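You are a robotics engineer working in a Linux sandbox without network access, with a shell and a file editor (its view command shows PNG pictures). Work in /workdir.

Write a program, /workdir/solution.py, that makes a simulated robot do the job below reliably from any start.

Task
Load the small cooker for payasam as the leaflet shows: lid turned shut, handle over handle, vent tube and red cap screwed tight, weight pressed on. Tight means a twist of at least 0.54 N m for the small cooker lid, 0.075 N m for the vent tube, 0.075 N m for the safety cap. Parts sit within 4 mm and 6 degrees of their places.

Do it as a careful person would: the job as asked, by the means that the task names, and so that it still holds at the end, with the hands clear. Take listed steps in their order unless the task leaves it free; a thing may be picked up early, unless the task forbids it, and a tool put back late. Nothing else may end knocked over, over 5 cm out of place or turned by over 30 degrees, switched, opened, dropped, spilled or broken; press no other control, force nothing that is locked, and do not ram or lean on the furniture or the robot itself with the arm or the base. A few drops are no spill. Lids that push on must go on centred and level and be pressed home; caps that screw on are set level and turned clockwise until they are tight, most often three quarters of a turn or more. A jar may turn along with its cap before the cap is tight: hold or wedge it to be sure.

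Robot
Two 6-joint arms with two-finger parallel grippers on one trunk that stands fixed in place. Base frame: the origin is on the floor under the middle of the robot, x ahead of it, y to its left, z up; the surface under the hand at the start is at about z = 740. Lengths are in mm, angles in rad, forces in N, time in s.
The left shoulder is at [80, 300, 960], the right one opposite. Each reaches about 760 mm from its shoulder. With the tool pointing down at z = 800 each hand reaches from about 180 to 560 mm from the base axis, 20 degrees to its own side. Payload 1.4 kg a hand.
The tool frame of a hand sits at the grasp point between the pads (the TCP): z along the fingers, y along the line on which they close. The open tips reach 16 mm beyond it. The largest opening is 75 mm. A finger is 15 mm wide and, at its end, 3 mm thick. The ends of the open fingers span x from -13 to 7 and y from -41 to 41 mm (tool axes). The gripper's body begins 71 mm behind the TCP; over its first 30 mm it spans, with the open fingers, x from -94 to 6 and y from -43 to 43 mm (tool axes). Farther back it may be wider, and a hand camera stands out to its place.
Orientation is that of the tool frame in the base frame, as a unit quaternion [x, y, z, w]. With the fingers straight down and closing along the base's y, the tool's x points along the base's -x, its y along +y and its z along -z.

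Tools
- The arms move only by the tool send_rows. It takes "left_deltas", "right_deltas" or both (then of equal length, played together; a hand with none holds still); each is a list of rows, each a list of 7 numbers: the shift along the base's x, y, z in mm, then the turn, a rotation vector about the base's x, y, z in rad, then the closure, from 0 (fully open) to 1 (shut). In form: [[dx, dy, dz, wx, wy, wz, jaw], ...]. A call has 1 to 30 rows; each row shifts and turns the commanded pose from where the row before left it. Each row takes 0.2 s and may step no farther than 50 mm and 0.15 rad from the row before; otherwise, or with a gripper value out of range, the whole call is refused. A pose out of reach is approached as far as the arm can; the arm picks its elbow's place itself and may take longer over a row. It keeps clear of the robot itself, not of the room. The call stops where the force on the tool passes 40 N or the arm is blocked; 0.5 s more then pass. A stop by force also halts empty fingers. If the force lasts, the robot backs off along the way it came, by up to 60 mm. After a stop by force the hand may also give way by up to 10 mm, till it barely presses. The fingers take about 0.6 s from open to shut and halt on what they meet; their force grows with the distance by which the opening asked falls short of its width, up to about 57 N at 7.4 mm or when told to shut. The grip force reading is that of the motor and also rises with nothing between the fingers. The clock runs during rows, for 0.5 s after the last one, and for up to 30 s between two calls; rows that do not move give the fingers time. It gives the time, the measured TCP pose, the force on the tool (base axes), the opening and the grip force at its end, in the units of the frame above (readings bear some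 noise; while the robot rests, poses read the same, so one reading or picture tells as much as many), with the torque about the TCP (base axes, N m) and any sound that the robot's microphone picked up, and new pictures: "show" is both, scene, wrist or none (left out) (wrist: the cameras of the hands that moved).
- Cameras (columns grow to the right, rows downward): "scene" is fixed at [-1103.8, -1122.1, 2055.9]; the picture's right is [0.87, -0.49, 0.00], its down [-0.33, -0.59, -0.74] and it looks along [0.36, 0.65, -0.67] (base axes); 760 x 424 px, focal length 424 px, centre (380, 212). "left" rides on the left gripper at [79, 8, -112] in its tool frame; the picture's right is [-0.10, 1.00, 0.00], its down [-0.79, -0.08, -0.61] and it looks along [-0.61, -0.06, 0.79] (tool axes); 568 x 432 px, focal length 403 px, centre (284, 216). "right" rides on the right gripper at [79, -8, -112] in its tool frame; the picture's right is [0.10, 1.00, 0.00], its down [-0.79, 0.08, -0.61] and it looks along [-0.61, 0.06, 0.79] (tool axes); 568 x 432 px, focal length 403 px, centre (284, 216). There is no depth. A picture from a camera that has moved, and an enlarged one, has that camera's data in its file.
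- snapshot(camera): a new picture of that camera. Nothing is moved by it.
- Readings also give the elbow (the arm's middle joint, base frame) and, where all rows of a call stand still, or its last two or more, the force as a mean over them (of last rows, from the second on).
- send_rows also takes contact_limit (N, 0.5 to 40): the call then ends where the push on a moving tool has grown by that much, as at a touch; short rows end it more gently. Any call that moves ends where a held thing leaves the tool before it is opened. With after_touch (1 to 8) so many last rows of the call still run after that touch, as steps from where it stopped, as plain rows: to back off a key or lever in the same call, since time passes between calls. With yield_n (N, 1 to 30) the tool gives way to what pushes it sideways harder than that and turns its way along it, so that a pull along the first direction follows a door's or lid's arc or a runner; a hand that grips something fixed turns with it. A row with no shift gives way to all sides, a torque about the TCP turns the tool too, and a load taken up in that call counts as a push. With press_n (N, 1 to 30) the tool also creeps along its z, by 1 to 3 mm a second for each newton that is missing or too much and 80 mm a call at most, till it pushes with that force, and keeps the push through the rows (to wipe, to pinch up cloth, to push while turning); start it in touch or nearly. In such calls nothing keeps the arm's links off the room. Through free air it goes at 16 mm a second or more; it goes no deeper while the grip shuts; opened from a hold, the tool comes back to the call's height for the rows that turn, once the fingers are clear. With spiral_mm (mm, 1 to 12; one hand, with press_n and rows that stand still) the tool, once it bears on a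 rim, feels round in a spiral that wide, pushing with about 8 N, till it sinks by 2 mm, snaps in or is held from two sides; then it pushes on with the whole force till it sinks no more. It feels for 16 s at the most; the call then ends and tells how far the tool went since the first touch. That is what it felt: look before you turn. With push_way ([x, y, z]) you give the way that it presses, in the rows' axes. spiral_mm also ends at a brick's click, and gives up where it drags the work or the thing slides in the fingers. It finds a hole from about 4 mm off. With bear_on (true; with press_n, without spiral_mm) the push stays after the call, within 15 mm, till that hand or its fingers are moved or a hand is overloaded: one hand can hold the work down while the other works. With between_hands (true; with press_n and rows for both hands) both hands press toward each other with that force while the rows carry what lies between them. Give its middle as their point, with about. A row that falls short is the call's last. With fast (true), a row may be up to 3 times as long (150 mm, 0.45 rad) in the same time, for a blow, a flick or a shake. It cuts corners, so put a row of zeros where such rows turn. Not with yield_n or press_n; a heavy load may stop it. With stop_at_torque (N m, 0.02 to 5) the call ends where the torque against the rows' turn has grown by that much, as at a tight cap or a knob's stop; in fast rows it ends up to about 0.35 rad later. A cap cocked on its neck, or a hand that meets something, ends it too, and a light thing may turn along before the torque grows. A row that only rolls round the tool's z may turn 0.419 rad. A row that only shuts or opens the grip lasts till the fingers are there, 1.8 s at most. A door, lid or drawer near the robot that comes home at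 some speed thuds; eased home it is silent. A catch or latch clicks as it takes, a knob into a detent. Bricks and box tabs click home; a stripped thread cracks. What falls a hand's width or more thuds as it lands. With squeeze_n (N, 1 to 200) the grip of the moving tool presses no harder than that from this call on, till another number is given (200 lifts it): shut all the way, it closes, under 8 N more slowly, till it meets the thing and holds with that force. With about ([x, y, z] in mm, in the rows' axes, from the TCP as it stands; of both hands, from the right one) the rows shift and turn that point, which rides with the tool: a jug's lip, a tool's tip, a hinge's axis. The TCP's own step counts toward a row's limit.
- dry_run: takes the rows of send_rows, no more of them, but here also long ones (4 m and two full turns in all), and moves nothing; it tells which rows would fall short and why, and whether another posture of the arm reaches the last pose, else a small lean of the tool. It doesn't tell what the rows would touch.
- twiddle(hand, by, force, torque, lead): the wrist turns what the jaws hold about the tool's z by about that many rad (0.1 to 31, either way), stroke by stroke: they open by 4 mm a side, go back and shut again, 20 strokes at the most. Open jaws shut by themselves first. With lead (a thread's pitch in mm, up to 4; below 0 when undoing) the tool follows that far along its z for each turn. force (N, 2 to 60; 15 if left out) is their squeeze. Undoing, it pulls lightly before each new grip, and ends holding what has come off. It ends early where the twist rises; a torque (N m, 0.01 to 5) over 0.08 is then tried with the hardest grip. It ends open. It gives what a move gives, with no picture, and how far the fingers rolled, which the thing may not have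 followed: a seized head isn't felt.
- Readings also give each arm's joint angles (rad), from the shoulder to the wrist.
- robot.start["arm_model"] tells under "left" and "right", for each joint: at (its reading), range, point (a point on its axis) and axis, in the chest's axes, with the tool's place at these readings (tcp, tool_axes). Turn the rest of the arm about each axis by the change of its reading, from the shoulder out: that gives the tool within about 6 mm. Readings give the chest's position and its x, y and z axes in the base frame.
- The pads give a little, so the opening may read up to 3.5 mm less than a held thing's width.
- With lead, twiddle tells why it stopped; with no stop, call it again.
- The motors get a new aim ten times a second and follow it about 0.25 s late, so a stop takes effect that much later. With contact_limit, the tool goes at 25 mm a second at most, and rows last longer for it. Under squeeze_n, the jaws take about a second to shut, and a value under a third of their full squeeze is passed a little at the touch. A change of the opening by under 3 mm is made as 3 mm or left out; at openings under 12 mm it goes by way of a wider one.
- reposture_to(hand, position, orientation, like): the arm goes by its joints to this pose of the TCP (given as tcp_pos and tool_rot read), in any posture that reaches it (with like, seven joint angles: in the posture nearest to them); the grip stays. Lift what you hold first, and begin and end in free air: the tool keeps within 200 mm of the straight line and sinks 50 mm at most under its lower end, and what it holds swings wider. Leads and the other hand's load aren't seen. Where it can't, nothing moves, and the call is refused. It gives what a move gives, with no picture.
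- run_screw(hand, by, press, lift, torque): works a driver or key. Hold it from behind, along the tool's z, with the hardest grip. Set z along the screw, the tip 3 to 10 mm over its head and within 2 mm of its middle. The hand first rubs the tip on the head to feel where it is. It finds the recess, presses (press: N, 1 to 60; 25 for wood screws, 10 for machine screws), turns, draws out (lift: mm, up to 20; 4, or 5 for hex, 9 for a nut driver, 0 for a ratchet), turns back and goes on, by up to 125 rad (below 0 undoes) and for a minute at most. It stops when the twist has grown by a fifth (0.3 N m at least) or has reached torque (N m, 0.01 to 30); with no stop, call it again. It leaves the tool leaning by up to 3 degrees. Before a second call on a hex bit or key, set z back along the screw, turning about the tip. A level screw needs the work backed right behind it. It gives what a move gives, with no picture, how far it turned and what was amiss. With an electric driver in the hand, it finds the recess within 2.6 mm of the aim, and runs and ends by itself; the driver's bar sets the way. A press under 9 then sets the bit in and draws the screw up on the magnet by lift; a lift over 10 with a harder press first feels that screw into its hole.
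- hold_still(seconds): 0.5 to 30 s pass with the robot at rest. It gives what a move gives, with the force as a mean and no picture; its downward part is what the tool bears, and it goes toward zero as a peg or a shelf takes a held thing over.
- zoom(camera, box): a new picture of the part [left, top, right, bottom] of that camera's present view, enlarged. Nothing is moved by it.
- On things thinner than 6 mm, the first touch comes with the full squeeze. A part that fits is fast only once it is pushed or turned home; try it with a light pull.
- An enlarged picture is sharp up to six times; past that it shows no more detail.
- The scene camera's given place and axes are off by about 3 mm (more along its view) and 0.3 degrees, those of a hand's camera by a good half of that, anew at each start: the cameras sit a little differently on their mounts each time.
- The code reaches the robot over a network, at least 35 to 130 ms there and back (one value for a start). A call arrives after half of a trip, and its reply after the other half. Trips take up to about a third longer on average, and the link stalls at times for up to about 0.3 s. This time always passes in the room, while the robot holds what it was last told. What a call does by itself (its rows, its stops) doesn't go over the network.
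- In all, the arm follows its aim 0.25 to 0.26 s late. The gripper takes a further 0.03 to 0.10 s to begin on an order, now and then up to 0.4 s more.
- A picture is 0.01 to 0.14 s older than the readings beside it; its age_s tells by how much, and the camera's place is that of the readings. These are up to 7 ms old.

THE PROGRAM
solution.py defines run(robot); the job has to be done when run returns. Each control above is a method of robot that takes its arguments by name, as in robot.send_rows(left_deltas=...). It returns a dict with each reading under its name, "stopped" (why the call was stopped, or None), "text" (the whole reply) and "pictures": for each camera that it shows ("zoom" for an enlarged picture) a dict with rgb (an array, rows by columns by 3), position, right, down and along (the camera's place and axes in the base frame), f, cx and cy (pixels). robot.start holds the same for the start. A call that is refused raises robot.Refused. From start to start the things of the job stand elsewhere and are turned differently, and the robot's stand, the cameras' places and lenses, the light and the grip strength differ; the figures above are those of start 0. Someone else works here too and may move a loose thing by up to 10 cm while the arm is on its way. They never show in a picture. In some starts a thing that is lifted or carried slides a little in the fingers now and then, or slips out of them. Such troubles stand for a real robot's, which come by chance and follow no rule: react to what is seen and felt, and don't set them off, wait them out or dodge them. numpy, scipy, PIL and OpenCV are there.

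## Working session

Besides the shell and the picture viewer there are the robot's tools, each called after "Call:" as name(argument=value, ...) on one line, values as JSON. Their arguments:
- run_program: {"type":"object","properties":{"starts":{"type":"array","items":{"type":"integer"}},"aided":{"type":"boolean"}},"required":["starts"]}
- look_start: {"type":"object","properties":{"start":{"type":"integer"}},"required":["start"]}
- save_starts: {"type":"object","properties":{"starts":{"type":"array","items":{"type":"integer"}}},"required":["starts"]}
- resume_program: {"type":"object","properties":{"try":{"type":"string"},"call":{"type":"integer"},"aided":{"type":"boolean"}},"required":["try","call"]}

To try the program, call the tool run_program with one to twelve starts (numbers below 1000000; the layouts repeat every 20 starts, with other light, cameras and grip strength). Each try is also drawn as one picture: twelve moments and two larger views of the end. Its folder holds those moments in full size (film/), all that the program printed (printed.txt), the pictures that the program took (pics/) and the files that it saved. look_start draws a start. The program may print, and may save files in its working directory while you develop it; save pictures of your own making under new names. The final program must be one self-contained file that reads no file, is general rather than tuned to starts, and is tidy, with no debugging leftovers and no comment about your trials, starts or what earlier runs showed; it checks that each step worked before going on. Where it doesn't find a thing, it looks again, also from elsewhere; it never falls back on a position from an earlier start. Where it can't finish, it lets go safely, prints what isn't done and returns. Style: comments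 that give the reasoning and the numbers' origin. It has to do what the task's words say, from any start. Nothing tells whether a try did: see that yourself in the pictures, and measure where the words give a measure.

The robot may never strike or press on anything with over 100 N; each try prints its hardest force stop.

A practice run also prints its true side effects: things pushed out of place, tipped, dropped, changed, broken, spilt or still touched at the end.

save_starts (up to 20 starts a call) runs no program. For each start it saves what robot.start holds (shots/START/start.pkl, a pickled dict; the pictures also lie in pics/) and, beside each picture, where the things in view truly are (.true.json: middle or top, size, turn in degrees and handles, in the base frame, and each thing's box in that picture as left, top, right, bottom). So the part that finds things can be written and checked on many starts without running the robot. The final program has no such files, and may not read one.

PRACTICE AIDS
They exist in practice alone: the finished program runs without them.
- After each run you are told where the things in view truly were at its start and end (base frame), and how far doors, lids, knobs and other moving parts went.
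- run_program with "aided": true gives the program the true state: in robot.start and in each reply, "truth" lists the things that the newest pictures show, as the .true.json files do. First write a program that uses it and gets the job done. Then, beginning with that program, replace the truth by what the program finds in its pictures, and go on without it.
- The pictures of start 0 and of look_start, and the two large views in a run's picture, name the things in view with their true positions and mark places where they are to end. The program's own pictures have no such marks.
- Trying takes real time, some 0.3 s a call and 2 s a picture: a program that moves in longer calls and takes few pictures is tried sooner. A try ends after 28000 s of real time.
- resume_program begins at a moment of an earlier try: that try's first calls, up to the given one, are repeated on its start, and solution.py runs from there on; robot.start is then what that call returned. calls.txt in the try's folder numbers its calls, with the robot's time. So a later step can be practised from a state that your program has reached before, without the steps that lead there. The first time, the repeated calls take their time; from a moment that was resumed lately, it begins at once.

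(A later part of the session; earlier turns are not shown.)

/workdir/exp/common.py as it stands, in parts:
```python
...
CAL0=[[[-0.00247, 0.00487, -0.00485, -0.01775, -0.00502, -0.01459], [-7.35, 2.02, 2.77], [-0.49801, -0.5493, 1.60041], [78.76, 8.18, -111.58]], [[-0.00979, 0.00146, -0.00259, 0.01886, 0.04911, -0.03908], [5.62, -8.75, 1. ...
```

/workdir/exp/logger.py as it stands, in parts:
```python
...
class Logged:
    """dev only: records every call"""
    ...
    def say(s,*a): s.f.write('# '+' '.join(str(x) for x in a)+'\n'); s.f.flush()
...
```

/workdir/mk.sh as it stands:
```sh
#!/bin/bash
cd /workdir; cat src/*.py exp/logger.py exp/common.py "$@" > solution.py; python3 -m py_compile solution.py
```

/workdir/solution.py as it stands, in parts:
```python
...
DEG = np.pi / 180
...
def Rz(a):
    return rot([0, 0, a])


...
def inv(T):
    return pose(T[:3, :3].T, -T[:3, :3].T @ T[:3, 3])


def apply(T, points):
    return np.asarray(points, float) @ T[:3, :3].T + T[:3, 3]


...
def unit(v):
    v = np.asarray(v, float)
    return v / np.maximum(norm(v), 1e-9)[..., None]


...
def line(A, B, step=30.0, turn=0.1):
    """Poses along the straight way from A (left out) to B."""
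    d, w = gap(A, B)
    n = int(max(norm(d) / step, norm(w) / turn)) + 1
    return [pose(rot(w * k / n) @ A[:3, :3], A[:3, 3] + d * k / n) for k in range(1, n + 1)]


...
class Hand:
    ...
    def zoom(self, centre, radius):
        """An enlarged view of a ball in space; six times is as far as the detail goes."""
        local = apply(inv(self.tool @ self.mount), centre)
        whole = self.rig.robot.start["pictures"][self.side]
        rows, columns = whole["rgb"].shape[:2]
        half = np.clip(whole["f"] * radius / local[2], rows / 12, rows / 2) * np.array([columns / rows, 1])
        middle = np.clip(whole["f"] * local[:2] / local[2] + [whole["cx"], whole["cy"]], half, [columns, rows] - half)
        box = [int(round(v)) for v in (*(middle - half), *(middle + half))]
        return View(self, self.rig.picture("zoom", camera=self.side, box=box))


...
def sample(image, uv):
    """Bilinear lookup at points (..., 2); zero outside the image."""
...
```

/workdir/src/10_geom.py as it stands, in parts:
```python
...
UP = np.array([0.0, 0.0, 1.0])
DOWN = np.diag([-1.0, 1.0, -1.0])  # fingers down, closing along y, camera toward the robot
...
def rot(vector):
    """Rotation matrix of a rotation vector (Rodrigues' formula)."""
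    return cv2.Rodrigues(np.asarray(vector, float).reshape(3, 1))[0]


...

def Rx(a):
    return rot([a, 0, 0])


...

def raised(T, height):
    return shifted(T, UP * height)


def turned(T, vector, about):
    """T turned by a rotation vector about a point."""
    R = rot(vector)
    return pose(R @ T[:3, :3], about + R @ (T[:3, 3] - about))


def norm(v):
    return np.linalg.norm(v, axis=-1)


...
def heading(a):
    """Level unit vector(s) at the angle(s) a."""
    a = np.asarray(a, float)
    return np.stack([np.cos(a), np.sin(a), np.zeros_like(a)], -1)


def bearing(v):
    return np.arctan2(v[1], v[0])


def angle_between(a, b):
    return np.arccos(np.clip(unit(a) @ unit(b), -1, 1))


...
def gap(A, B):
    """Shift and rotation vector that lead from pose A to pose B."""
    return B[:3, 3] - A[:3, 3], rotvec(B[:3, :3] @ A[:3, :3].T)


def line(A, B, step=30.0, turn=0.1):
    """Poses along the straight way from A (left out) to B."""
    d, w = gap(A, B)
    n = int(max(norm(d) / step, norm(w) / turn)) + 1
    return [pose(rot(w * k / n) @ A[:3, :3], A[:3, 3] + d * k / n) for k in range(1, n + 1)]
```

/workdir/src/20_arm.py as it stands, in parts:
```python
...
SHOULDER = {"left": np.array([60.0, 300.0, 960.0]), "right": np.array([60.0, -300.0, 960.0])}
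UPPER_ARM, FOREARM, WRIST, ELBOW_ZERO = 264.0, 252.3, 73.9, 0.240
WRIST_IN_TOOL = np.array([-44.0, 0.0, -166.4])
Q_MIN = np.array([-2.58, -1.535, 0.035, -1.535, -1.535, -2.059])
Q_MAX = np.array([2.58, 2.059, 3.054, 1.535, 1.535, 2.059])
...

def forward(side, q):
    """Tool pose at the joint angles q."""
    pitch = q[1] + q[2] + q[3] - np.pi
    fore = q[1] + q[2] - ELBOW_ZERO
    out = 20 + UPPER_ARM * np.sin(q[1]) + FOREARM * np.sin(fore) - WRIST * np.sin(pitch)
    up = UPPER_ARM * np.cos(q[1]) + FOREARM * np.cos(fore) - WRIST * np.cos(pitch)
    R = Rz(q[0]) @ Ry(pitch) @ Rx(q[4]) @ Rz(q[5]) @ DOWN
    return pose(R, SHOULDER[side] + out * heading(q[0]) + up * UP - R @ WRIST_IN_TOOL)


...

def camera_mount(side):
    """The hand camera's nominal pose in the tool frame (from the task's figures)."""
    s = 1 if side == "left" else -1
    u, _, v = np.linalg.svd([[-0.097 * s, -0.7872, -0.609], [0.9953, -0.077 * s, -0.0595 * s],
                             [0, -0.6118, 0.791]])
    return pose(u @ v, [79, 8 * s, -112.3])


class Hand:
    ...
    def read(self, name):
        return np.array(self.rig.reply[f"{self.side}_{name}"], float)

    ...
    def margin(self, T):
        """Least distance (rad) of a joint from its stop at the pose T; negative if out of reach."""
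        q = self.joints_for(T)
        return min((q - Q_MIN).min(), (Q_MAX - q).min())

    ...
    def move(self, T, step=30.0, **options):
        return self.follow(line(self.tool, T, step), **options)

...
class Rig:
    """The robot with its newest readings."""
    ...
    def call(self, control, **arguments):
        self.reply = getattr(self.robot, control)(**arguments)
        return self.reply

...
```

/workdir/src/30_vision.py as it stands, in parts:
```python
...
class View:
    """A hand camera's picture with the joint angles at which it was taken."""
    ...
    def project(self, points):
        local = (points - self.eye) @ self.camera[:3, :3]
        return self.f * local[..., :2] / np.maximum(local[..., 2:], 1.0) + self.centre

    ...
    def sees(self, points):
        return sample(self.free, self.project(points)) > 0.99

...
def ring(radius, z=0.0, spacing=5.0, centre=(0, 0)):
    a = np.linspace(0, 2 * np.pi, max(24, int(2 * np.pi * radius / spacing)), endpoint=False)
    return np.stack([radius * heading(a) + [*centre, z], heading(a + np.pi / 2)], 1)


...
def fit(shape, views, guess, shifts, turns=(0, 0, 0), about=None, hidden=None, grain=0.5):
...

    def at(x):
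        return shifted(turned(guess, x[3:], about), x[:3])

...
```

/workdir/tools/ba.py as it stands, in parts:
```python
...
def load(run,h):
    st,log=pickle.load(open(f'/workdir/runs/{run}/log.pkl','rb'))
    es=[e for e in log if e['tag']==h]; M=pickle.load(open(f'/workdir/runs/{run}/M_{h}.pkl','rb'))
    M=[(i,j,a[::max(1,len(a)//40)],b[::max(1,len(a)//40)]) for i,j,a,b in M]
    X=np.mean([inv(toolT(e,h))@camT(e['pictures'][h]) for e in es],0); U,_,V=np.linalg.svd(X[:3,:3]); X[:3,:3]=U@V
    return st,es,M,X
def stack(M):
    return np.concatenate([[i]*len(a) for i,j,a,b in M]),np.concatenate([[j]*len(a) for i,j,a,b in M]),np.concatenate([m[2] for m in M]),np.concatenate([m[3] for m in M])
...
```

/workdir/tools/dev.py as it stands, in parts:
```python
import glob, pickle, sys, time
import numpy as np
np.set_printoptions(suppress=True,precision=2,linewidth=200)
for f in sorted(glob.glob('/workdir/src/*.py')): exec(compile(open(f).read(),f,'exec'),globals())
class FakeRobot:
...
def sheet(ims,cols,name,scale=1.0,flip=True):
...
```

```bash
cd /workdir && sed -n '12,42p' runs/009_start0/log.txt | cut -c1-190; grep -n -B14 'az45 dir.*z322' runs/009_start0/log.txt | cut -c1-330; grep -o '|.*\|  [a-zA-Z].*' runs/009_start0/log.txt | grep -v inner| sort | uniq -c | sort -rn | head
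```

```text
10 t63.7 send_rows right {'right_deltas': 1} p[427.7, -69.6, 895.2] F[-0.3, -1.1, -1.8] M[-0.01, 0.01, 0.01] w0.0 g37.0  
11 t64.7 send_rows right {'right_deltas': 2} p[429.8, -67.4, 850.7] F[1.0, 0.4, 0.5] M[0.0, -0.01, -0.02] w0.0 g37.2  
12 t65.5 send_rows right {'right_deltas': 1} p[429.7, -67.9, 846.5] F[-2.1, -1.6, -0.4] M[-0.01, 0.01, 0.01] w0.0 g36.8  
13 t66.2 send_rows right {'right_deltas': 1} p[428.1, -68.3, 845.0] F[2.9, 0.7, -0.2] M[0.01, 0.01, 0.0] w0.0 g37.0  
14 t67.8 send_rows right {'right_deltas': 5} p[430.7, -86.9, 848.9] F[2.8, 4.0, 1.4] M[-0.03, 0.02, 0.0] w0.0 g37.3  
15 t68.6 send_rows right {'right_deltas': 1} p[427.0, -73.6, 848.6] F[-2.9, -1.8, 0.5] M[0.05, 0.01, 0.03] w0.0 g36.8  
16 t69.5 send_rows right {'right_deltas': 2} p[429.1, -70.2, 894.1] F[-0.2, -0.7, -0.8] M[-0.01, -0.01, -0.02] w0.0 g37.0  
17 snapshot {'camera': 'scene'}
# az0 dir[ 0. -1.] z-8 support 4.3 visual 7.1 moved 4 yaw 178.0 F[2.8 4.  1.4] None
18 t70.4 send_rows right {'right_deltas': 1} p[425.7, -66.3, 898.0] F[4.0, 2.0, -0.3] M[0.01, -0.03, 0.0] w0.0 g37.4  
19 t71.6 send_rows right {'right_deltas': 3} p[425.1, -64.9, 836.2] F[0.5, 0.4, 1.7] M[-0.06, -0.02, 0.03] w0.0 g36.8  
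20 t72.3 send_rows right {'right_deltas': 1} p[424.3, -65.9, 831.8] F[-0.5, -0.2, -0.4] M[-0.05, 0.02, -0.01] w0.0 g37.5  
21 t74.1 send_rows right {'right_deltas': 6} p[423.8, -89.9, 830.2] F[2.1, 3.2, -0.6] M[-0.1, 0.1, -0.03] w0.0 g37.4  
22 t74.9 send_rows right {'right_deltas': 1} p[423.5, -72.5, 832.3] F[-3.9, -2.3, -3.1] M[0.07, 0.08, 0.01] w0.0 g36.7  
23 t76.2 send_rows right {'right_deltas': 3} p[427.3, -64.4, 895.4] F[-1.7, 0.4, -0.5] M[-0.04, -0.06, 0.02] w0.0 g36.6  
24 snapshot {'camera': 'scene'}
# az0 dir[ 0. -1.] z-27 support -50.4 visual 13.0 moved -52 yaw 175.0 F[ 2.1  3.2 -0.6] None
25 t82.8 send_rows right {'right_deltas': 30} p[490.4, 16.0, 1125.0] F[3.8, 1.9, 2.1] M[-0.03, 0.02, 0.01] w0.0 g36.6  
26 t84.8 send_rows right {'right_deltas': 7} p[431.8, -4.0, 1219.1] F[2.4, 0.1, 1.7] M[-0.06, 0.01, -0.02] w0.0 g36.6  
27 t88.2 send_rows right {'right_deltas': 14} p[430.6, -5.8, 823.0] F[-3.5, -1.8, 1.4] M[0.0, -0.07, 0.0] w0.0 g37.3  
28 t89.0 send_rows right {'right_deltas': 1} p[432.2, -8.9, 817.8] F[-1.0, 0.4, 1.9] M[0.06, -0.03, -0.04] w0.0 g37.5  
29 t89.7 send_rows right {'right_deltas': 1} p[428.0, -7.4, 814.5] F[-3.9, -2.5, 0.7] M[-0.02, 0.0, 0.02] w0.0 g36.8  
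30 t91.9 send_rows right {'right_deltas': 8} p[429.4, -37.6, 815.3] F[2.8, 4.8, 0.2] M[-0.1, 0.04, 0.12] w0.0 g37.0  
31 t92.7 send_rows right {'right_deltas': 1} p[429.4, -11.4, 820.3] F[-3.9, -2.4, -0.6] M[0.02, -0.04, 0.04] w0.0 g36.9  
32 t95.6 send_rows right {'right_deltas': 12} p[432.9, -5.2, 1215.6] F[1.1, 0.6, 0.6] M[-0.01, 0.04, -0.01] w0.0 g37.0  
33 snapshot {'camera': 'scene'}
# az0 dir[ 0. -1.] z-42 support 12.9 visual 19.0 moved 12 yaw 167.0 F[2.8 4.8 0.2] None
34 t98.9 send_rows right {'right_deltas': 13} p[433.2, -15.0, 901.3] F[-3.1, -2.6, -0.5] M[0.03, -0.02, 0.01] w0.0 g36.9  
35 t100.2 send_rows right {'right_deltas': 4} p[433.2, -14.2, 803.5] F[0.3, -0.1, 0.3] M[-0.01, -0.02, 0.04] w0.0 g37.1  
36 t101.0 send_rows right {'right_deltas': 1} p[431.6, -15.5, 799.7] F[1.5, 1.3, 0.7] M[-0.01, 0.03, -0.01] w0.0 g36.5  
37 t101.8 send_rows right {'right_deltas': 1} p[433.6, -16.2, 801.1] F[2.3, 2.0, 0.4] M[-0.05, 0.0, -0.01] w0.0 g37.2  
406-357 t794.7 send_rows right {'right_deltas': 11} p[516.8, -181.6, 1199.6] F[2.1, 0.7, 1.2] M[0.02, 0.01, -0.02] w0.0 g36.9  
407-358 snapshot {'camera': 'scene'}
408-#    inner 121.3 [ 516.84 -235.34  801.  ]
409-359 t801.4 send_rows right {'right_deltas': 30} p[443.7, -175.7, 1391.4] F[-0.5, -0.1, -0.5] M[0.02, 0.01, 0.01] w0.0 g37.0  
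410-360 t805.2 send_rows right {'right_deltas': 16} p[482.7, -137.3, 1224.6] F[2.0, 0.6, 2.4] M[-0.03, 0.04, 0.01] w0.0 g37.4  
411-361 t810.5 send_rows right {'right_deltas': 23} p[512.5, -123.6, 1199.1] F[1.8, -0.1, 1.8] M[-0.04, 0.05, 0.03] w0.0 g36.5  
412-362 t811.4 send_rows right {'right_deltas': 1} p[513.1, -123.4, 1201.1] F[-0.5, -0.8, 0.1] M[0.0, 0.0, 0.0] w0.0 g37.2  
413-363 t812.1 send_rows right {'right_deltas': 1} p[513.5, -123.8, 1199.8] F[0.8, 0.9, 1.3] M[0.0, 0.03, -0.01] w0.0 g37.0  
414-364 t818.7 send_rows right {'right_deltas': 30} p[518.7, -128.4, 1052.4] F[-0.9, -1.2, -0.6] M[-0.01, 0.0, 0.03] w0.0 g37.2  
415-365 t825.3 send_rows right {'right_deltas': 30} p[521.6, -137.8, 900.4] F[-1.1, -0.1, 1.3] M[-0.04, 0.02, 0.01] w0.0 g37.4  
416-366 t828.7 send_rows right {'right_deltas': 14} p[528.1, -137.2, 1187.4] F[1.6, 1.1, 1.7] M[-0.03, 0.02, -0.01] w0.0 g36.9  
417-367 t833.5 send_rows right {'right_deltas': 21} p[512.4, -124.7, 1201.0] F[1.1, 0.3, 0.1] M[-0.02, 0.03, 0.03] w0.0 g36.8  
418-368 t838.5 send_rows right {'right_deltas': 22} p[484.5, -137.4, 1227.3] F[0.6, 0.1, 1.5] M[-0.04, 0.0, -0.02] w0.0 g37.8  
419-369 snapshot {'camera': 'scene'}
420:# az45 dir[ 0.7 -0.7] z322 support 4.3 visual 7.5 moved 0 yaw -175.0 F[1.6 1.1 1.7] None
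      2   right hand out of reach, approached as far as the arm can: row 3 (row 3: joint 6 at its end (1 is at the shoulder); short by 10.0 mm and 0.035 rad)
      1   right hand out of reach, approached as far as the arm can: row 6 (row 6: joint 6 at its end (1 is at the shoulder); short by 23.0 mm and 0.07 rad)
      1   right hand out of reach, approached as far as the arm can: row 25 (row 25: joint 6 at its end (1 is at the shoulder); short by 10.0 mm and 0.035 rad)
      1   right hand out of reach, approached as far as the arm can: row 2 (row 2: joint 6 at its end (1 is at the shoulder); short by 48.0 mm and 0.122 rad)
      1   right hand out of reach, approached as far as the arm can: row 2 (row 2: joint 6 at its end (1 is at the shoulder); short by 30.0 mm and 0.087 rad)
      1   right hand out of reach, approached as far as the arm can: row 2 (row 2: joint 6 at its end (1 is at the shoulder); short by 29.0 mm and 0.017 rad)
      1   right hand out of reach, approached as far as the arm can: row 1 (row 1: joint 6 at its end (1 is at the shoulder); short by 29.0 mm and 0.052 rad)
      1   right hand out of reach, approached as far as the arm can: row 1 (row 1: joint 6 at its end (1 is at the shoulder); short by 26.0 mm and 0.017 rad)
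      1   right hand out of reach, approached as far as the arm can: row 1 (row 1: joint 6 at its end (1 is at the shoulder); short by 24.0 mm and 0.07 rad)
```

```bash
cd /workdir
python3 - <<'E'
import sys; sys.path.insert(0,'tools')
from dev import *
st,log=pickle.load(open('runs/005_start0/log.pkl','rb')); F=pickle.load(open('runs/005_start0/F.pkl','rb'))
es=[e for e in log if e['tag']=='right']+[e for e in log if e['tag']=='left']
def ortho(c,yaw,z,n=4):
    xs=np.arange(-120,210,.6); ys=np.arange(-110,110,.6)
    P=np.stack([*np.meshgrid(xs,ys[::-1]),np.zeros((len(ys),len(xs)))],-1)@Rz(yaw).T+[*c,z]; out=[]
    for e,(h,q,T,_) in zip(es,F):
        pic=e['pictures'][h]; L=apply(inv(T),P); uv=pic['f']*L[...,:2]/np.maximum(L[...,2:],1)+[pic['cx']-.5,pic['cy']-.5]
        ok=(uv[...,0]>0)&(uv[...,0]<568)&(uv[...,1]>0)&((uv[...,1]<160)|((abs(uv[...,0]-284)<90)&(uv[...,1]<320)))
        d=T[:3,3]-[*c,z]
        im=sample(pic['rgb'],uv).copy()
        for x in range(-100,201,50): cv2.line(im,(int((x+120)/.6),0),(int((x+120)/.6),8),(255,255,0),1)
        cv2.putText(im,str((Rz(-yaw)@d).round()),(5,25),0,.5,(255,255,0))
        out.append((ok.mean()*unit(d)[2]**2,im))
    out.sort(key=lambda t:-t[0]); return [o[1] for o in out[:n]]
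sheet(ortho((437,-180),np.pi,857,3)+ortho((402,262.7),-96*DEG,770,3),3,'a',flip=False,scale=.9)
E
```

```text
(no output)
```

View /workdir/pics/a.png

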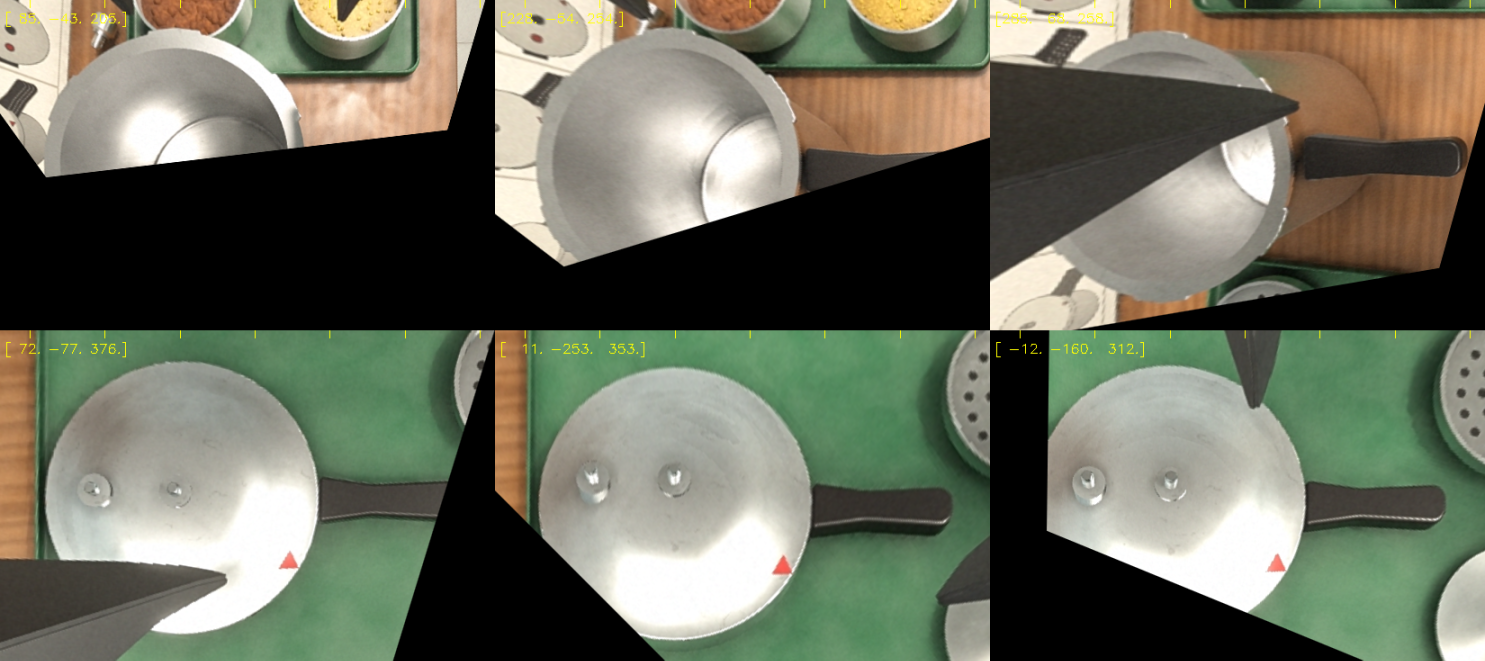

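```bash
cd /workdir && cat > tools/meas.py <<'E'
import sys; sys.path.insert(0,'tools')
from dev import *
from scipy.ndimage import maximum_filter
def truecams(run):
    st,log=pickle.load(open(f'runs/{run}/log.pkl','rb')); F=pickle.load(open(f'runs/{run}/F.pkl','rb'))
    es=[e for e in log if e['tag']=='right']+[e for e in log if e['tag']=='left']
    rig=Rig(FakeRobot(st)); V=[]
    for e,(h,q,T,_) in zip(es,F):
        rig.reply=e; v=View(getattr(rig,h),e['pictures'][h]); v.camera=T; v.eye=T[:3,3]; V.append(v)
    return V
def emap(V,P,Tn):
    S=0;N=1e-3
    for v in V:
        c=P.reshape(-1,3).mean(0)
        if (c-v.eye)@v.camera[:3,2]<120 or norm(c-v.eye)>600: continue
        ok=v.sees(P); uv=v.project(P); t=unit(v.project(P+Tn)-uv)
        gx,gy=(sample(np.ascontiguousarray(v.slope[...,k:k+3]),uv) for k in (0,3))
        g=norm(gx*t[...,1:]-gy*t[...,:1]); S=S+(np.tanh(g/1.2)*ok).sum(-1); N=N+ok.sum(-1)
    return S/N
def show(S,a,b,name,k=5):
    I,J=np.nonzero(S==maximum_filter(S,7)); o=np.argsort(-S[I,J])[:k]
    print(name,[(round(float(a[J[i]]),1),round(float(b[I[i]]),1),round(float(S[I[i],J[i]]),2)) for i in o])
    return cv2.applyColorMap(cv2.resize((S[::-1]/S.max()*255).astype(np.uint8),(300,300)),cv2.COLORMAP_INFERNO)[...,::-1]
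def rz(V,c,rs,zs,name,k=5):
    a=np.arange(60)*2*np.pi/60
    P=rs[None,:,None,None]*heading(a)+[*c,0]+zs[:,None,None,None]*UP
    return show(emap(V,P,heading(a+np.pi/2)),rs,zs,name,k)
def yz(V,c,yaw,xs,ys,zs,name):
    P=(xs[None,None,:,None]*[1,0,0]+ys[None,:,None,None]*[0,1,0]+zs[:,None,None,None]*UP)@Rz(yaw).T+[*c,0]
    return show(emap(V,P,heading(yaw)),ys,zs,name)
if __name__=='__main__':
    V=truecams('005_start0'); A=np.arange
    ims=[yz(V,(437,-180),np.pi,A(150,180,3.),A(-25,25,.5),A(815,865,.5),'pot handle'),
     yz(V,(402,262.7),-96*DEG,A(150,180,3.),A(-25,25,.5),A(740,790,.5),'lid handle'),
     yz(V,(402,262.7),-96*DEG,A(97,108,2.),A(-25,25,.5),A(740,790,.5),'lid root'),
     rz(V,(437,-180),A(50,90,.5),A(730,770,.5),'pot floor'),
     rz(V,(402,262.7),A(75,105,.4),A(740,775,.5),'lid'),
     rz(V,(402,262.7),A(1,20,.3),A(770,800,.4),'boss'),
     rz(V,np.array((402,262.7))-55*heading(-96*DEG)[:2],A(1,20,.3),A(770,800,.4),'boss2'),
     rz(V,(295,29),A(1,20,.3),A(745,775,.4),'knob'),
     rz(V,(454,11),A(45,65,.3),A(740,770,.4),'grid'),
     rz(V,(310,-365),A(40,60,.3),A(740,785,.4),'dal')]
    sheet(ims,5,'a',flip=False)
E
python3 tools/meas.py
```

```text
pot handle [(12.5, 839.5, 0.86), (-12.5, 840.5, 0.78), (-15.0, 829.0, 0.77), (10.0, 825.5, 0.73), (-0.5, 832.5, 0.71)]
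lid handle [(-12.5, 760.0, 0.92), (-14.0, 750.5, 0.9), (11.0, 760.5, 0.85), (-13.5, 767.0, 0.81), (-9.0, 741.0, 0.74)]
lid root [(-14.0, 760.0, 0.93), (-15.5, 750.5, 0.84), (13.0, 761.5, 0.79), (-18.5, 772.0, 0.7), (-18.5, 788.5, 0.19)]
pot floor [(76.5, 744.0, 0.32), (79.5, 740.5, 0.26), (87.5, 733.5, 0.17), (57.5, 769.5, 0.14), (79.5, 765.5, 0.14)]
lid [(93.0, 761.5, 0.96), (81.8, 765.5, 0.11), (83.8, 764.0, 0.11), (81.0, 758.0, 0.11), (81.0, 754.5, 0.11)]
boss [(2.8, 784.0, 0.72), (1.0, 788.0, 0.65), (3.4, 793.2, 0.54), (8.2, 778.4, 0.32), (4.9, 774.4, 0.31)]
boss2 [(1.0, 785.2, 0.53), (1.0, 781.2, 0.49), (2.2, 782.8, 0.49), (10.9, 776.8, 0.35), (7.9, 772.0, 0.35)]
knob [(10.3, 758.6, 0.61), (9.7, 768.2, 0.53), (1.0, 759.8, 0.48), (4.6, 750.6, 0.48), (1.6, 757.0, 0.48)]
grid [(60.3, 761.6, 0.97), (61.2, 756.4, 0.65), (59.1, 752.0, 0.62), (56.1, 755.2, 0.61), (56.7, 761.6, 0.6)]
dal [(54.4, 780.0, 0.85), (51.1, 779.6, 0.8), (52.3, 782.8, 0.77), (50.2, 770.8, 0.57), (55.0, 760.4, 0.51)]
```

View /workdir/pics/a.png

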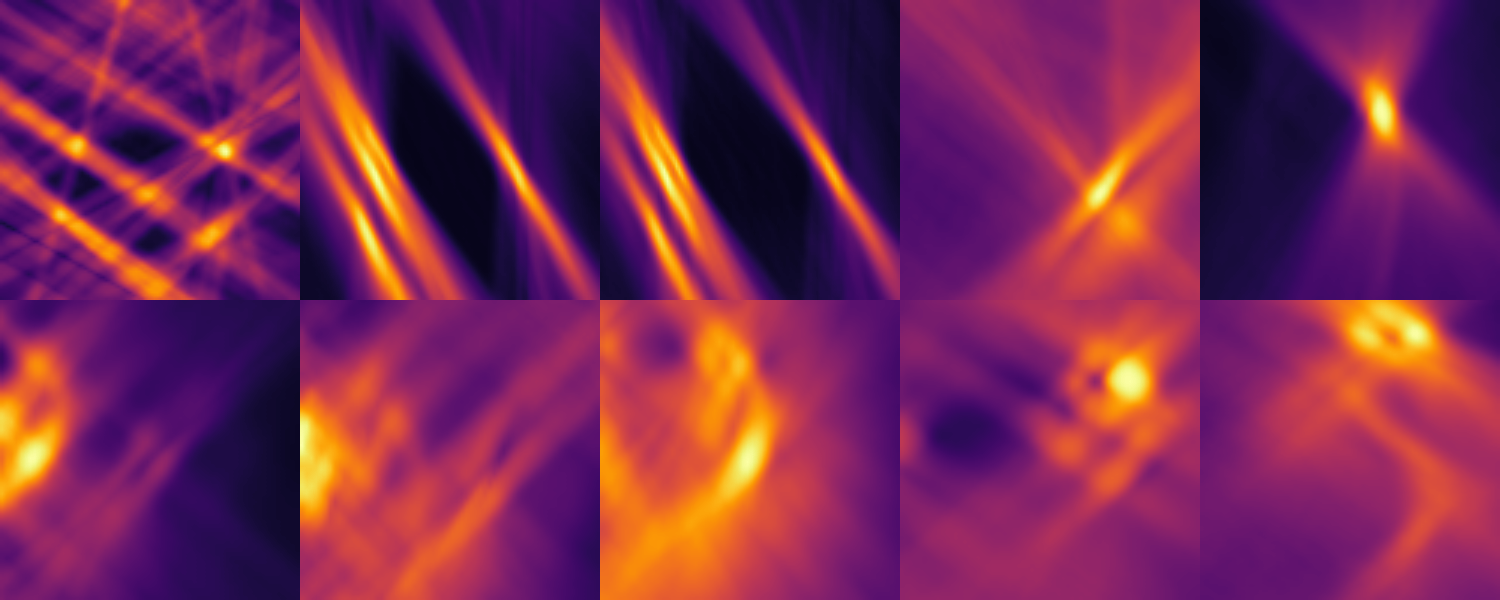

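```bash
cd /workdir
python3 - <<'E'
import re
s=open('src/10_geom.py').read()
a=s.index('def Rx(a):'); b=s.index('def raised(')
s=s[:a]+'''def axis_turn(axis, a):
    a = np.asarray(a, float)
    i, j = (axis + 1) % 3, (axis + 2) % 3
    R = np.zeros(a.shape + (3, 3))
    R[..., axis, axis] = 1
    R[..., i, i] = R[..., j, j] = np.cos(a)
    R[..., j, i], R[..., i, j] = np.sin(a), -np.sin(a)
    return R


def Rx(a):
    return axis_turn(0, a)


def Ry(a):
    return axis_turn(1, a)


def Rz(a):
    return axis_turn(2, a)


def pose(R=np.eye(3), p=(0, 0, 0)):
    """A 4 x 4 pose. Like most functions here it also takes whole stacks."""
    T = np.zeros(np.broadcast_shapes(np.shape(R)[:-2], np.shape(p)[:-1]) + (4, 4))
    T[..., :3, :3], T[..., :3, 3], T[..., 3, 3] = R, p, 1
    return T


def at(x=0.0, y=0.0, z=0.0):
    return pose(p=(x, y, z))


def apply(T, points):
    origin = T[:3, 3] if T.ndim == 2 else T[..., None, :3, 3]
    return np.asarray(points, float) @ T[..., :3, :3].swapaxes(-1, -2) + origin


def shifted(T, by):
    return pose(T[..., :3, :3], T[..., :3, 3] + by)


'''+s[b:]
s=s.replace("import numpy as np\n","import numpy as np\nfrom numpy.linalg import inv\n").replace("return np.arctan2(v[1], v[0])","return np.arctan2(v[..., 1], v[..., 0])")
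s=s.replace('''    return [pose(rot(w * k / n) @ A[:3, :3], A[:3, 3] + d * k / n) for k in range(1, n + 1)]''','''    share = np.arange(1, n + 1)[:, None] / n
    return pose(Rotation.from_rotvec(w * share).as_matrix() @ A[:3, :3], A[:3, 3] + d * share)


def grid_of(*ranges):
    """All combinations of the values in the ranges, one array for each range."""
    return [values.ravel() for values in np.meshgrid(*ranges, indexing="ij")]''')
s=s.replace("    return np.arccos(np.clip(unit(a) @ unit(b), -1, 1))","    return np.arccos(np.clip((unit(a) * unit(b)).sum(-1), -1, 1))")
open('src/10_geom.py','w').write(s)

s=open('src/20_arm.py').read()
a=s.index('def forward('); b=s.index('def camera_mount(')
s=s[:a]+'''def links(side, q):
    """Places of the elbow, the wrist's pitch joint and the wrist's centre."""
    yaw, shoulder, elbow, wrist = np.moveaxis(q[..., :4, None], -2, 0)
    out = heading(yaw[..., 0])
    points = [SHOULDER[side] + 20 * out]
    for length, lean in (UPPER_ARM, shoulder), (FOREARM, shoulder + elbow - ELBOW_ZERO), (WRIST, shoulder + elbow + wrist):
        points.append(points[-1] + length * (np.sin(lean) * out + np.cos(lean) * UP))
    return points[1:]


def forward(side, q):
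    """Tool pose at the joint angles q."""
    R = Rz(q[..., 0]) @ Ry(q[..., 1:4].sum(-1) - np.pi) @ Rx(q[..., 4]) @ Rz(q[..., 5]) @ DOWN
    return pose(R, links(side, q)[2] - R @ WRIST_IN_TOOL)


def inverse(side, T):
    """Joint angles for a tool pose. Beyond the reach the elbow angle comes out negative."""
    wrist = T[..., :3, :3] @ WRIST_IN_TOOL + T[..., :3, 3] - SHOULDER[side]
    yaw = bearing(wrist)
    M = Rz(-yaw) @ T[..., :3, :3]
    side_swing = np.arcsin(np.clip(M[..., 1, 2], -1, 1))
    pitch = np.arctan2(-M[..., 0, 2], -M[..., 2, 2])
    roll = bearing((Rx(-side_swing) @ Ry(-pitch) @ M @ DOWN)[..., 0])
    out = norm(wrist[..., :2]) + WRIST * np.sin(pitch) - 20
    up = wrist[..., 2] + WRIST * np.cos(pitch)
    cosine = (out ** 2 + up ** 2 - UPPER_ARM ** 2 - FOREARM ** 2) / (2 * UPPER_ARM * FOREARM)
    bend = np.arccos(np.clip(cosine, -1, 1))
    shoulder = np.arctan2(out, up) - np.arctan2(FOREARM * np.sin(bend), UPPER_ARM + FOREARM * np.cos(bend))
    elbow = bend + ELBOW_ZERO
    return np.stack([yaw, shoulder, np.where(cosine < 0.99, elbow, -cosine),
                     pitch + np.pi - shoulder - elbow, side_swing, roll], -1)


def sag(q):
    """How far the wrist joints give under the hand's own weight (fitted to camera poses)."""
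    give = np.zeros_like(q)
    give[..., 3], give[..., 4] = 0.57 * DEG * np.sin(q[..., 1:4].sum(-1)), -0.35 * DEG * np.sin(q[..., 4])
    return give


'''+s[b:]
s=s.replace("return min((q - Q_MIN).min(), (Q_MAX - q).min())","return np.minimum(q - Q_MIN, Q_MAX - q).min(-1)")
open('src/20_arm.py','w').write(s)
s=open('src/30_vision.py').read()
s=s.replace("def at(x):","def placed(x):").replace("at(x)","placed(x)")
open('src/30_vision.py','w').write(s)
E
cat > src/45_space.py <<'E'


# ---------------------------------------------------------------- the room that things and hands take

class Ring:
    """A solid of revolution about z between two radii and two heights."""

    def __init__(self, inner, outer, bottom, top, x=0.0):
        self.inner, self.outer, self.bottom, self.top = inner or -outer, outer, bottom, top
        self.foot = np.array([x, 0.0, 0.0])

    def beyond(self, p):
        radius = norm((p - self.foot)[..., :2])
        return np.stack([np.maximum(self.inner - radius, radius - self.outer),
                         np.maximum(self.bottom - p[..., 2], p[..., 2] - self.top)], -1)

    def corners(self):
        return np.concatenate([ring(self.outer, z, 20)[:, 0] + self.foot for z in (self.bottom, self.top)])


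class Box:
    def __init__(self, xs, ys, zs):
        self.low, self.high = np.array([xs, ys, zs], float).T

    def beyond(self, p):
        return np.maximum(self.low - p, p - self.high)

    def corners(self):
        return np.stack(grid_of(*(np.linspace(a, b, int((b - a) / 25) + 2) for a, b in zip(self.low, self.high))), 1)


def distance(solids, T, points):
    """Signed distance of points from solids that stand at the pose T."""
    local = apply(inv(T), points)
    return np.min([norm(np.maximum(d, 0)) + np.minimum(d.max(-1), 0) for d in (s.beyond(local) for s in solids)], 0)


def hand_balls(opening):
    """The hand as balls (x, y, z, radius) in the tool frame.

    A finger is a wedge from its tip to the gripper's body; its faces are sampled without a radius.
    The rest follows the task's figures and the other hand's pictures.
    """
    balls = []
    for z, back, front in [(16.4, -3, 5), (13, -8, 6.5)] + [(z, z - 22, 6.5) for z in range(9, -72, -8)]:
        for x in np.linspace(back, front, int((front - back) / 14) + 2):
            for y in opening / 2 + np.array([0, max(3, 4.7 - 0.3 * z)]):
                balls += [(x, y, z, 0), (x, -y, z, 0)]
    for x, y, z in zip(*grid_of(np.linspace(-91, 3, 7), np.linspace(-40, 40, 6), (-74, -86, -98))):
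        if x in (-91, 3) or abs(y) == 40 or z == -74:
            balls.append((x, y, z, 3))
    return np.array(balls + [(-44, 0, -130, 45), (82, 0, -120, 28), (45, 0, -130, 18), (10, 0, -130, 18)])
E
cat > tools/inpot.py <<'E'
import sys; sys.path.insert(0,'tools')
from dev import *
POT=[Ring(75,89,0,122)]
def pinch(r,top,depth,tau):
    R=Ry(-tau)@DOWN; B=hand_balls(3)[:, :3]@R.T; k=B[:,2].argmin()
    return pose(R,[-B[k,0],r,top-depth-B[k,2]])
for name,r,h,foot,z0,depth in(('grid',58.5,18,50,4,6.5),('dal',53.3,36,50,14,11),('dal deep',53.3,36,50,14,22),('jag',53.3,36,50,47,11)):
  print(name)
  for rho in (0,4,8,12,16):
    row=[]
    for dz in (0,5,10,20):
      best=(-99,)
      for tau in range(0,46,5):
        G=pinch(r,h,depth,tau*DEG); 
        O=turned(at(0,0,z0+dz),[rho*DEG,0,0],np.array([0,-foot,z0+dz]))
        B=hand_balls(3); d=(distance(POT,np.eye(4),apply(O@G,B[:,:3]))-B[:,3]).min()
        best=max(best,(round(d,1),tau))
      row.append(best)
    print('  rho',rho,[(float(a),b) for a,b in row])
E
python3 tools/inpot.py; python3 - <<'E'
import sys; sys.path.insert(0,'/workdir/tools')
from dev import *
q=np.random.default_rng(0).uniform(-1,1,(5,6))+[0,0,1.5,0,0,0]
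print(np.abs(inverse('left',forward('left',q))-q).max(), forward('left',np.array([0,.077,1.625,1.436,0,0]))[:3,3], len(hand_balls(10)))
E
```

```text
grid
  rho 0 [(-9.1, 30), (-8.3, 20), (-6.6, 25), (-6.4, 25)]
  rho 4 [(-6.6, 15), (-6.6, 15), (-6.2, 30), (-4.7, 20)]
  rho 8 [(-4.6, 20), (-1.9, 20), (-1.5, 20), (1.3, 20)]
  rho 12 [(3.4, 20), (4.6, 20), (5.2, 20), (7.8, 20)]
  rho 16 [(10.4, 20), (11.6, 20), (13.4, 20), (15.8, 20)]
dal
  rho 0 [(-5.7, 30), (-5.3, 20), (-5.1, 0), (-2.1, 20)]
  rho 4 [(-0.2, 20), (1.0, 20), (1.9, 20), (5.8, 20)]
  rho 8 [(7.8, 20), (8.1, 20), (10.4, 20), (13.0, 20)]
  rho 12 [(14.5, 20), (16.6, 20), (17.3, 20), (20.0, 20)]
  rho 16 [(22.6, 20), (23.3, 20), (24.9, 20), (27.0, 20)]
dal deep
  rho 0 [(-6.6, 0), (-5.7, 30), (-5.7, 30), (-5.1, 0)]
  rho 4 [(-3.5, 20), (-2.7, 20), (-1.2, 20), (1.2, 20)]
  rho 8 [(3.0, 20), (3.4, 20), (6.4, 20), (8.8, 20)]
  rho 12 [(9.7, 20), (12.1, 20), (12.6, 20), (15.3, 20)]
  rho 16 [(16.6, 20), (18.4, 20), (20.4, 20), (22.5, 20)]
jag
  rho 0 [(1.8, 20), (4.0, 20), (5.7, 20), (9.5, 20)]
  rho 4 [(9.2, 20), (11.4, 20), (12.3, 20), (15.4, 20)]
  rho 8 [(16.5, 20), (17.8, 20), (18.8, 20), (21.2, 20)]
  rho 12 [(23.0, 20), (24.2, 20), (24.8, 20), (24.8, 35)]
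  rho 16 [(28.3, 25), (28.3, 30), (28.3, 35), (28.3, 45)]
3.1415926535898007 [ 307.98  300.   1010.16] 362
```

```bash
cd /workdir && cat > exp/e5.py <<'E'
def run(robot):
    import re
    R=Logged(robot); rig=Rig(R); h=rig.right; out=[]
    for y in (-100,-300,-480,-620):
      for az,tau in ((0,0),(0,-25),(-90,0),(-45,25),(45,0)):
        for z in (760,820,880,940,1020):
            T=pose(Rz(az*DEG)@Ry(-tau*DEG)@DOWN,[350,y,z])
            rows=[[*np.concatenate(gap(h.read_pose,T)).tolist(),0]]+[[-10,0,0,0,0,0,0]]*29
            t=robot.dry_run(right_deltas=rows)['text']; out.append((y,az,tau,z,t))
    pickle.dump(out,open('probe.pkl','wb'))
    # does the arm creep after a call?
    for p in ([330,-330,900],[330,-330,897],[333,-330,897],[333,-327,897],[400,-300,880]):
        T=pose(Ry(-.3)@DOWN,p); h.move(T); a=h.tool; rig.call('hold_still',seconds=1.0); b=h.tool; rig.call('hold_still',seconds=3.0); R.say(gap(T,a)[0],gap(T,b)[0],gap(T,h.tool)[0])
E
./mk.sh exp/e5.py
```

```text
(no output)
```

Call:
resume_program(try="008_start0", call=34)

```text
start 0: the program ran to its end; ended at 91 s after 115 calls; force stops 0; side effects: none; picture: runs/010_start0/film.png
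truly, at the start (base frame, mm): small cooker middle [395.0, -180.0, 801.0], turned 180.0 degrees; cooker grid middle [454.0, 11.0, 753.0], turned 84.0 degrees; dal pan middle [310.0, -365.0, 762.0], turned 90.0 degrees; jaggery pan middle [460.0, -365.0, 762.0], turned 90.0 degrees; pan cover middle [295.0, 29.0, 757.0], turned 84.0 degrees; rubber gasket middle [439.0, -609.0, 749.0], turned -110.0 degrees; small cooker lid middle [397.0, 215.0, 769.0], turned -96.0 degrees; vent tube middle [561.0, -339.0, 750.0], turned 65.0 degrees; safety cap middle [418.0, -455.0, 751.0], turned -110.0 degrees; whistle weight middle [222.0, -461.0, 752.0], turned 89.0 degrees; green tray middle [390.0, 159.0, 746.0], turned -96.0 degrees; green tray middle [385.0, -505.0, 746.0], turned -90.0 degrees; cooker leaflet middle [702.0, -187.0, 873.0], turned -93.0 degrees
truly, at the end (base frame, mm): small cooker middle [395.0, -180.0, 801.0], turned 180.0 degrees; cooker grid middle [454.0, 11.0, 753.0], turned 84.0 degrees; dal pan middle [310.0, -365.0, 762.0], turned 90.0 degrees; jaggery pan middle [460.0, -365.0, 762.0], turned 90.0 degrees; pan cover middle [295.0, 29.0, 757.0], turned 84.0 degrees; rubber gasket middle [439.0, -609.0, 749.0], turned -110.0 degrees; small cooker lid middle [397.0, 215.0, 769.0], turned -96.0 degrees; vent tube middle [561.0, -339.0, 750.0], turned 65.0 degrees; safety cap middle [418.0, -455.0, 751.0], turned -110.0 degrees; whistle weight middle [222.0, -461.0, 752.0], turned 89.0 degrees; green tray middle [385.0, -505.0, 746.0], turned -90.0 degrees; cooker leaflet middle [702.0, -187.0, 873.0], turned -93.0 degrees; green tray middle [390.0, 159.0, 746.0], turned -96.0 degrees
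```

```bash
cd /workdir && grep '^#' runs/010_start0/log.txt; python3 - <<'E'
import pickle,re
o=pickle.load(open('runs/010_start0/probe.pkl','rb'))
print(o[0][4][:700])
import itertools
for k,g in itertools.groupby(o,lambda r:r[:3]):
    s=''
    for y,az,tau,z,t in g:
        m=re.search(r'row (\d+): ([^;)]*)',t)
        s+=f' | z{z}: '+(f"x{360-10*int(m[1])} {m[2][-14:]}" if m else 'ok')
    print(k,s)
E
```

```text
# [-1.5   0.64  1.12] [-1.4   0.94  0.92] [-1.3   0.94  1.02]
# [0.18 0.05 0.81] [0.08 0.05 0.81] [ 0.28 -0.05  0.31]
# [-1.11 -0.25 -0.98] [-1.01 -0.25 -0.98] [-0.82 -0.25 -0.89]
# [ 0.08 -0.26 -0.39] [ 0.18 -0.16 -0.29] [ 0.38 -0.16 -0.19]
# [-0.32  1.1   0.41] [0.38 1.3  0.31] [0.58 1.3  0.41]
right hand would fall short: row 20, 21, 22, 23, 24, 25, 26, 27, 28, 29, 30 (row 20: the arm would meet the robot's body; short by 12.0 mm and 0.0 rad; no clear posture reaches the last pose from here)
(-100, 0, 0)  | z760: x160 e robot's body | z820: x160 e robot's body | z880: ok | z940: ok | z1020: x350 t the shoulder
(-100, 0, -25)  | z760: x150 e robot's body | z820: x170 e robot's body | z880: ok | z940: x350 t the shoulder | z1020: x350 t the shoulder
(-100, -90, 0)  | z760: x330 t the shoulder | z820: x330 t the shoulder | z880: x330 t the shoulder | z940: x330 t the shoulder | z1020: x330 t the shoulder
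(-100, -45, 25)  | z760: x270 e robot's body | z820: x210 e robot's body | z880: x150 t the shoulder | z940: x150 t the shoulder | z1020: x240 t the shoulder
(-100, 45, 0)  | z760: x210 e robot's body | z820: x200 e robot's body | z880: ok | z940: ok | z1020: x350 t the shoulder
(-300, 0, 0)  | z760: x200 e robot's body | z820: x220 e robot's body | z880: x210 e robot's body | z940: x160 e robot's body | z1020: x190 t the shoulder
(-300, 0, -25)  | z760: x150 e robot's body | z820: x170 e robot's body | z880: x160 e robot's body | z940: x350 t the shoulder | z1020: x350 t the shoulder
(-300, -90, 0)  | z760: x220 e robot's body | z820: x210 e robot's body | z880: x180 e robot's body | z940: x170 e robot's body | z1020: x220 t the shoulder
(-300, -45, 25)  | z760: x270 e robot's body | z820: x210 e robot's body | z880: x180 e robot's body | z940: x160 e robot's body | z1020: x160 t the shoulder
(-300, 45, 0)  | z760: x210 e robot's body | z820: x200 e robot's body | z880: x160 e robot's body | z940: x150 e robot's body | z1020: x200 t the shoulder
(-480, 0, 0)  | z760: x160 e robot's body | z820: x160 e robot's body | z880: ok | z940: ok | z1020: x350 t the shoulder
(-480, 0, -25)  | z760: x150 e robot's body | z820: x150 e robot's body | z880: ok | z940: x350 t the shoulder | z1020: x350 t the shoulder
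(-480, -90, 0)  | z760: x100 e robot's body | z820: ok | z880: ok | z940: ok | z1020: ok
(-480, -45, 25)  | z760: x270 e robot's body | z820: x180 e robot's body | z880: ok | z940: ok | z1020: ok
(-480, 45, 0)  | z760: x200 e robot's body | z820: x180 e robot's body | z880: x70 t the shoulder | z940: x70 t the shoulder | z1020: x120 t the shoulder
(-620, 0, 0)  | z760: ok | z820: ok | z880: ok | z940: ok | z1020: x350 t the shoulder
(-620, 0, -25)  | z760: x350 t the shoulder | z820: x350 t the shoulder | z880: x350 t the shoulder | z940: x350 t the shoulder | z1020: x350 t the shoulder
(-620, -90, 0)  | z760: ok | z820: ok | z880: ok | z940: ok | z1020: x350 t the shoulder
(-620, -45, 25)  | z760: ok | z820: ok | z880: ok | z940: ok | z1020: ok
(-620, 45, 0)  | z760: x110 t the shoulder | z820: x110 t the shoulder | z880: x110 t the shoulder | z940: x110 t the shoulder | z1020: x350 t the shoulder
```

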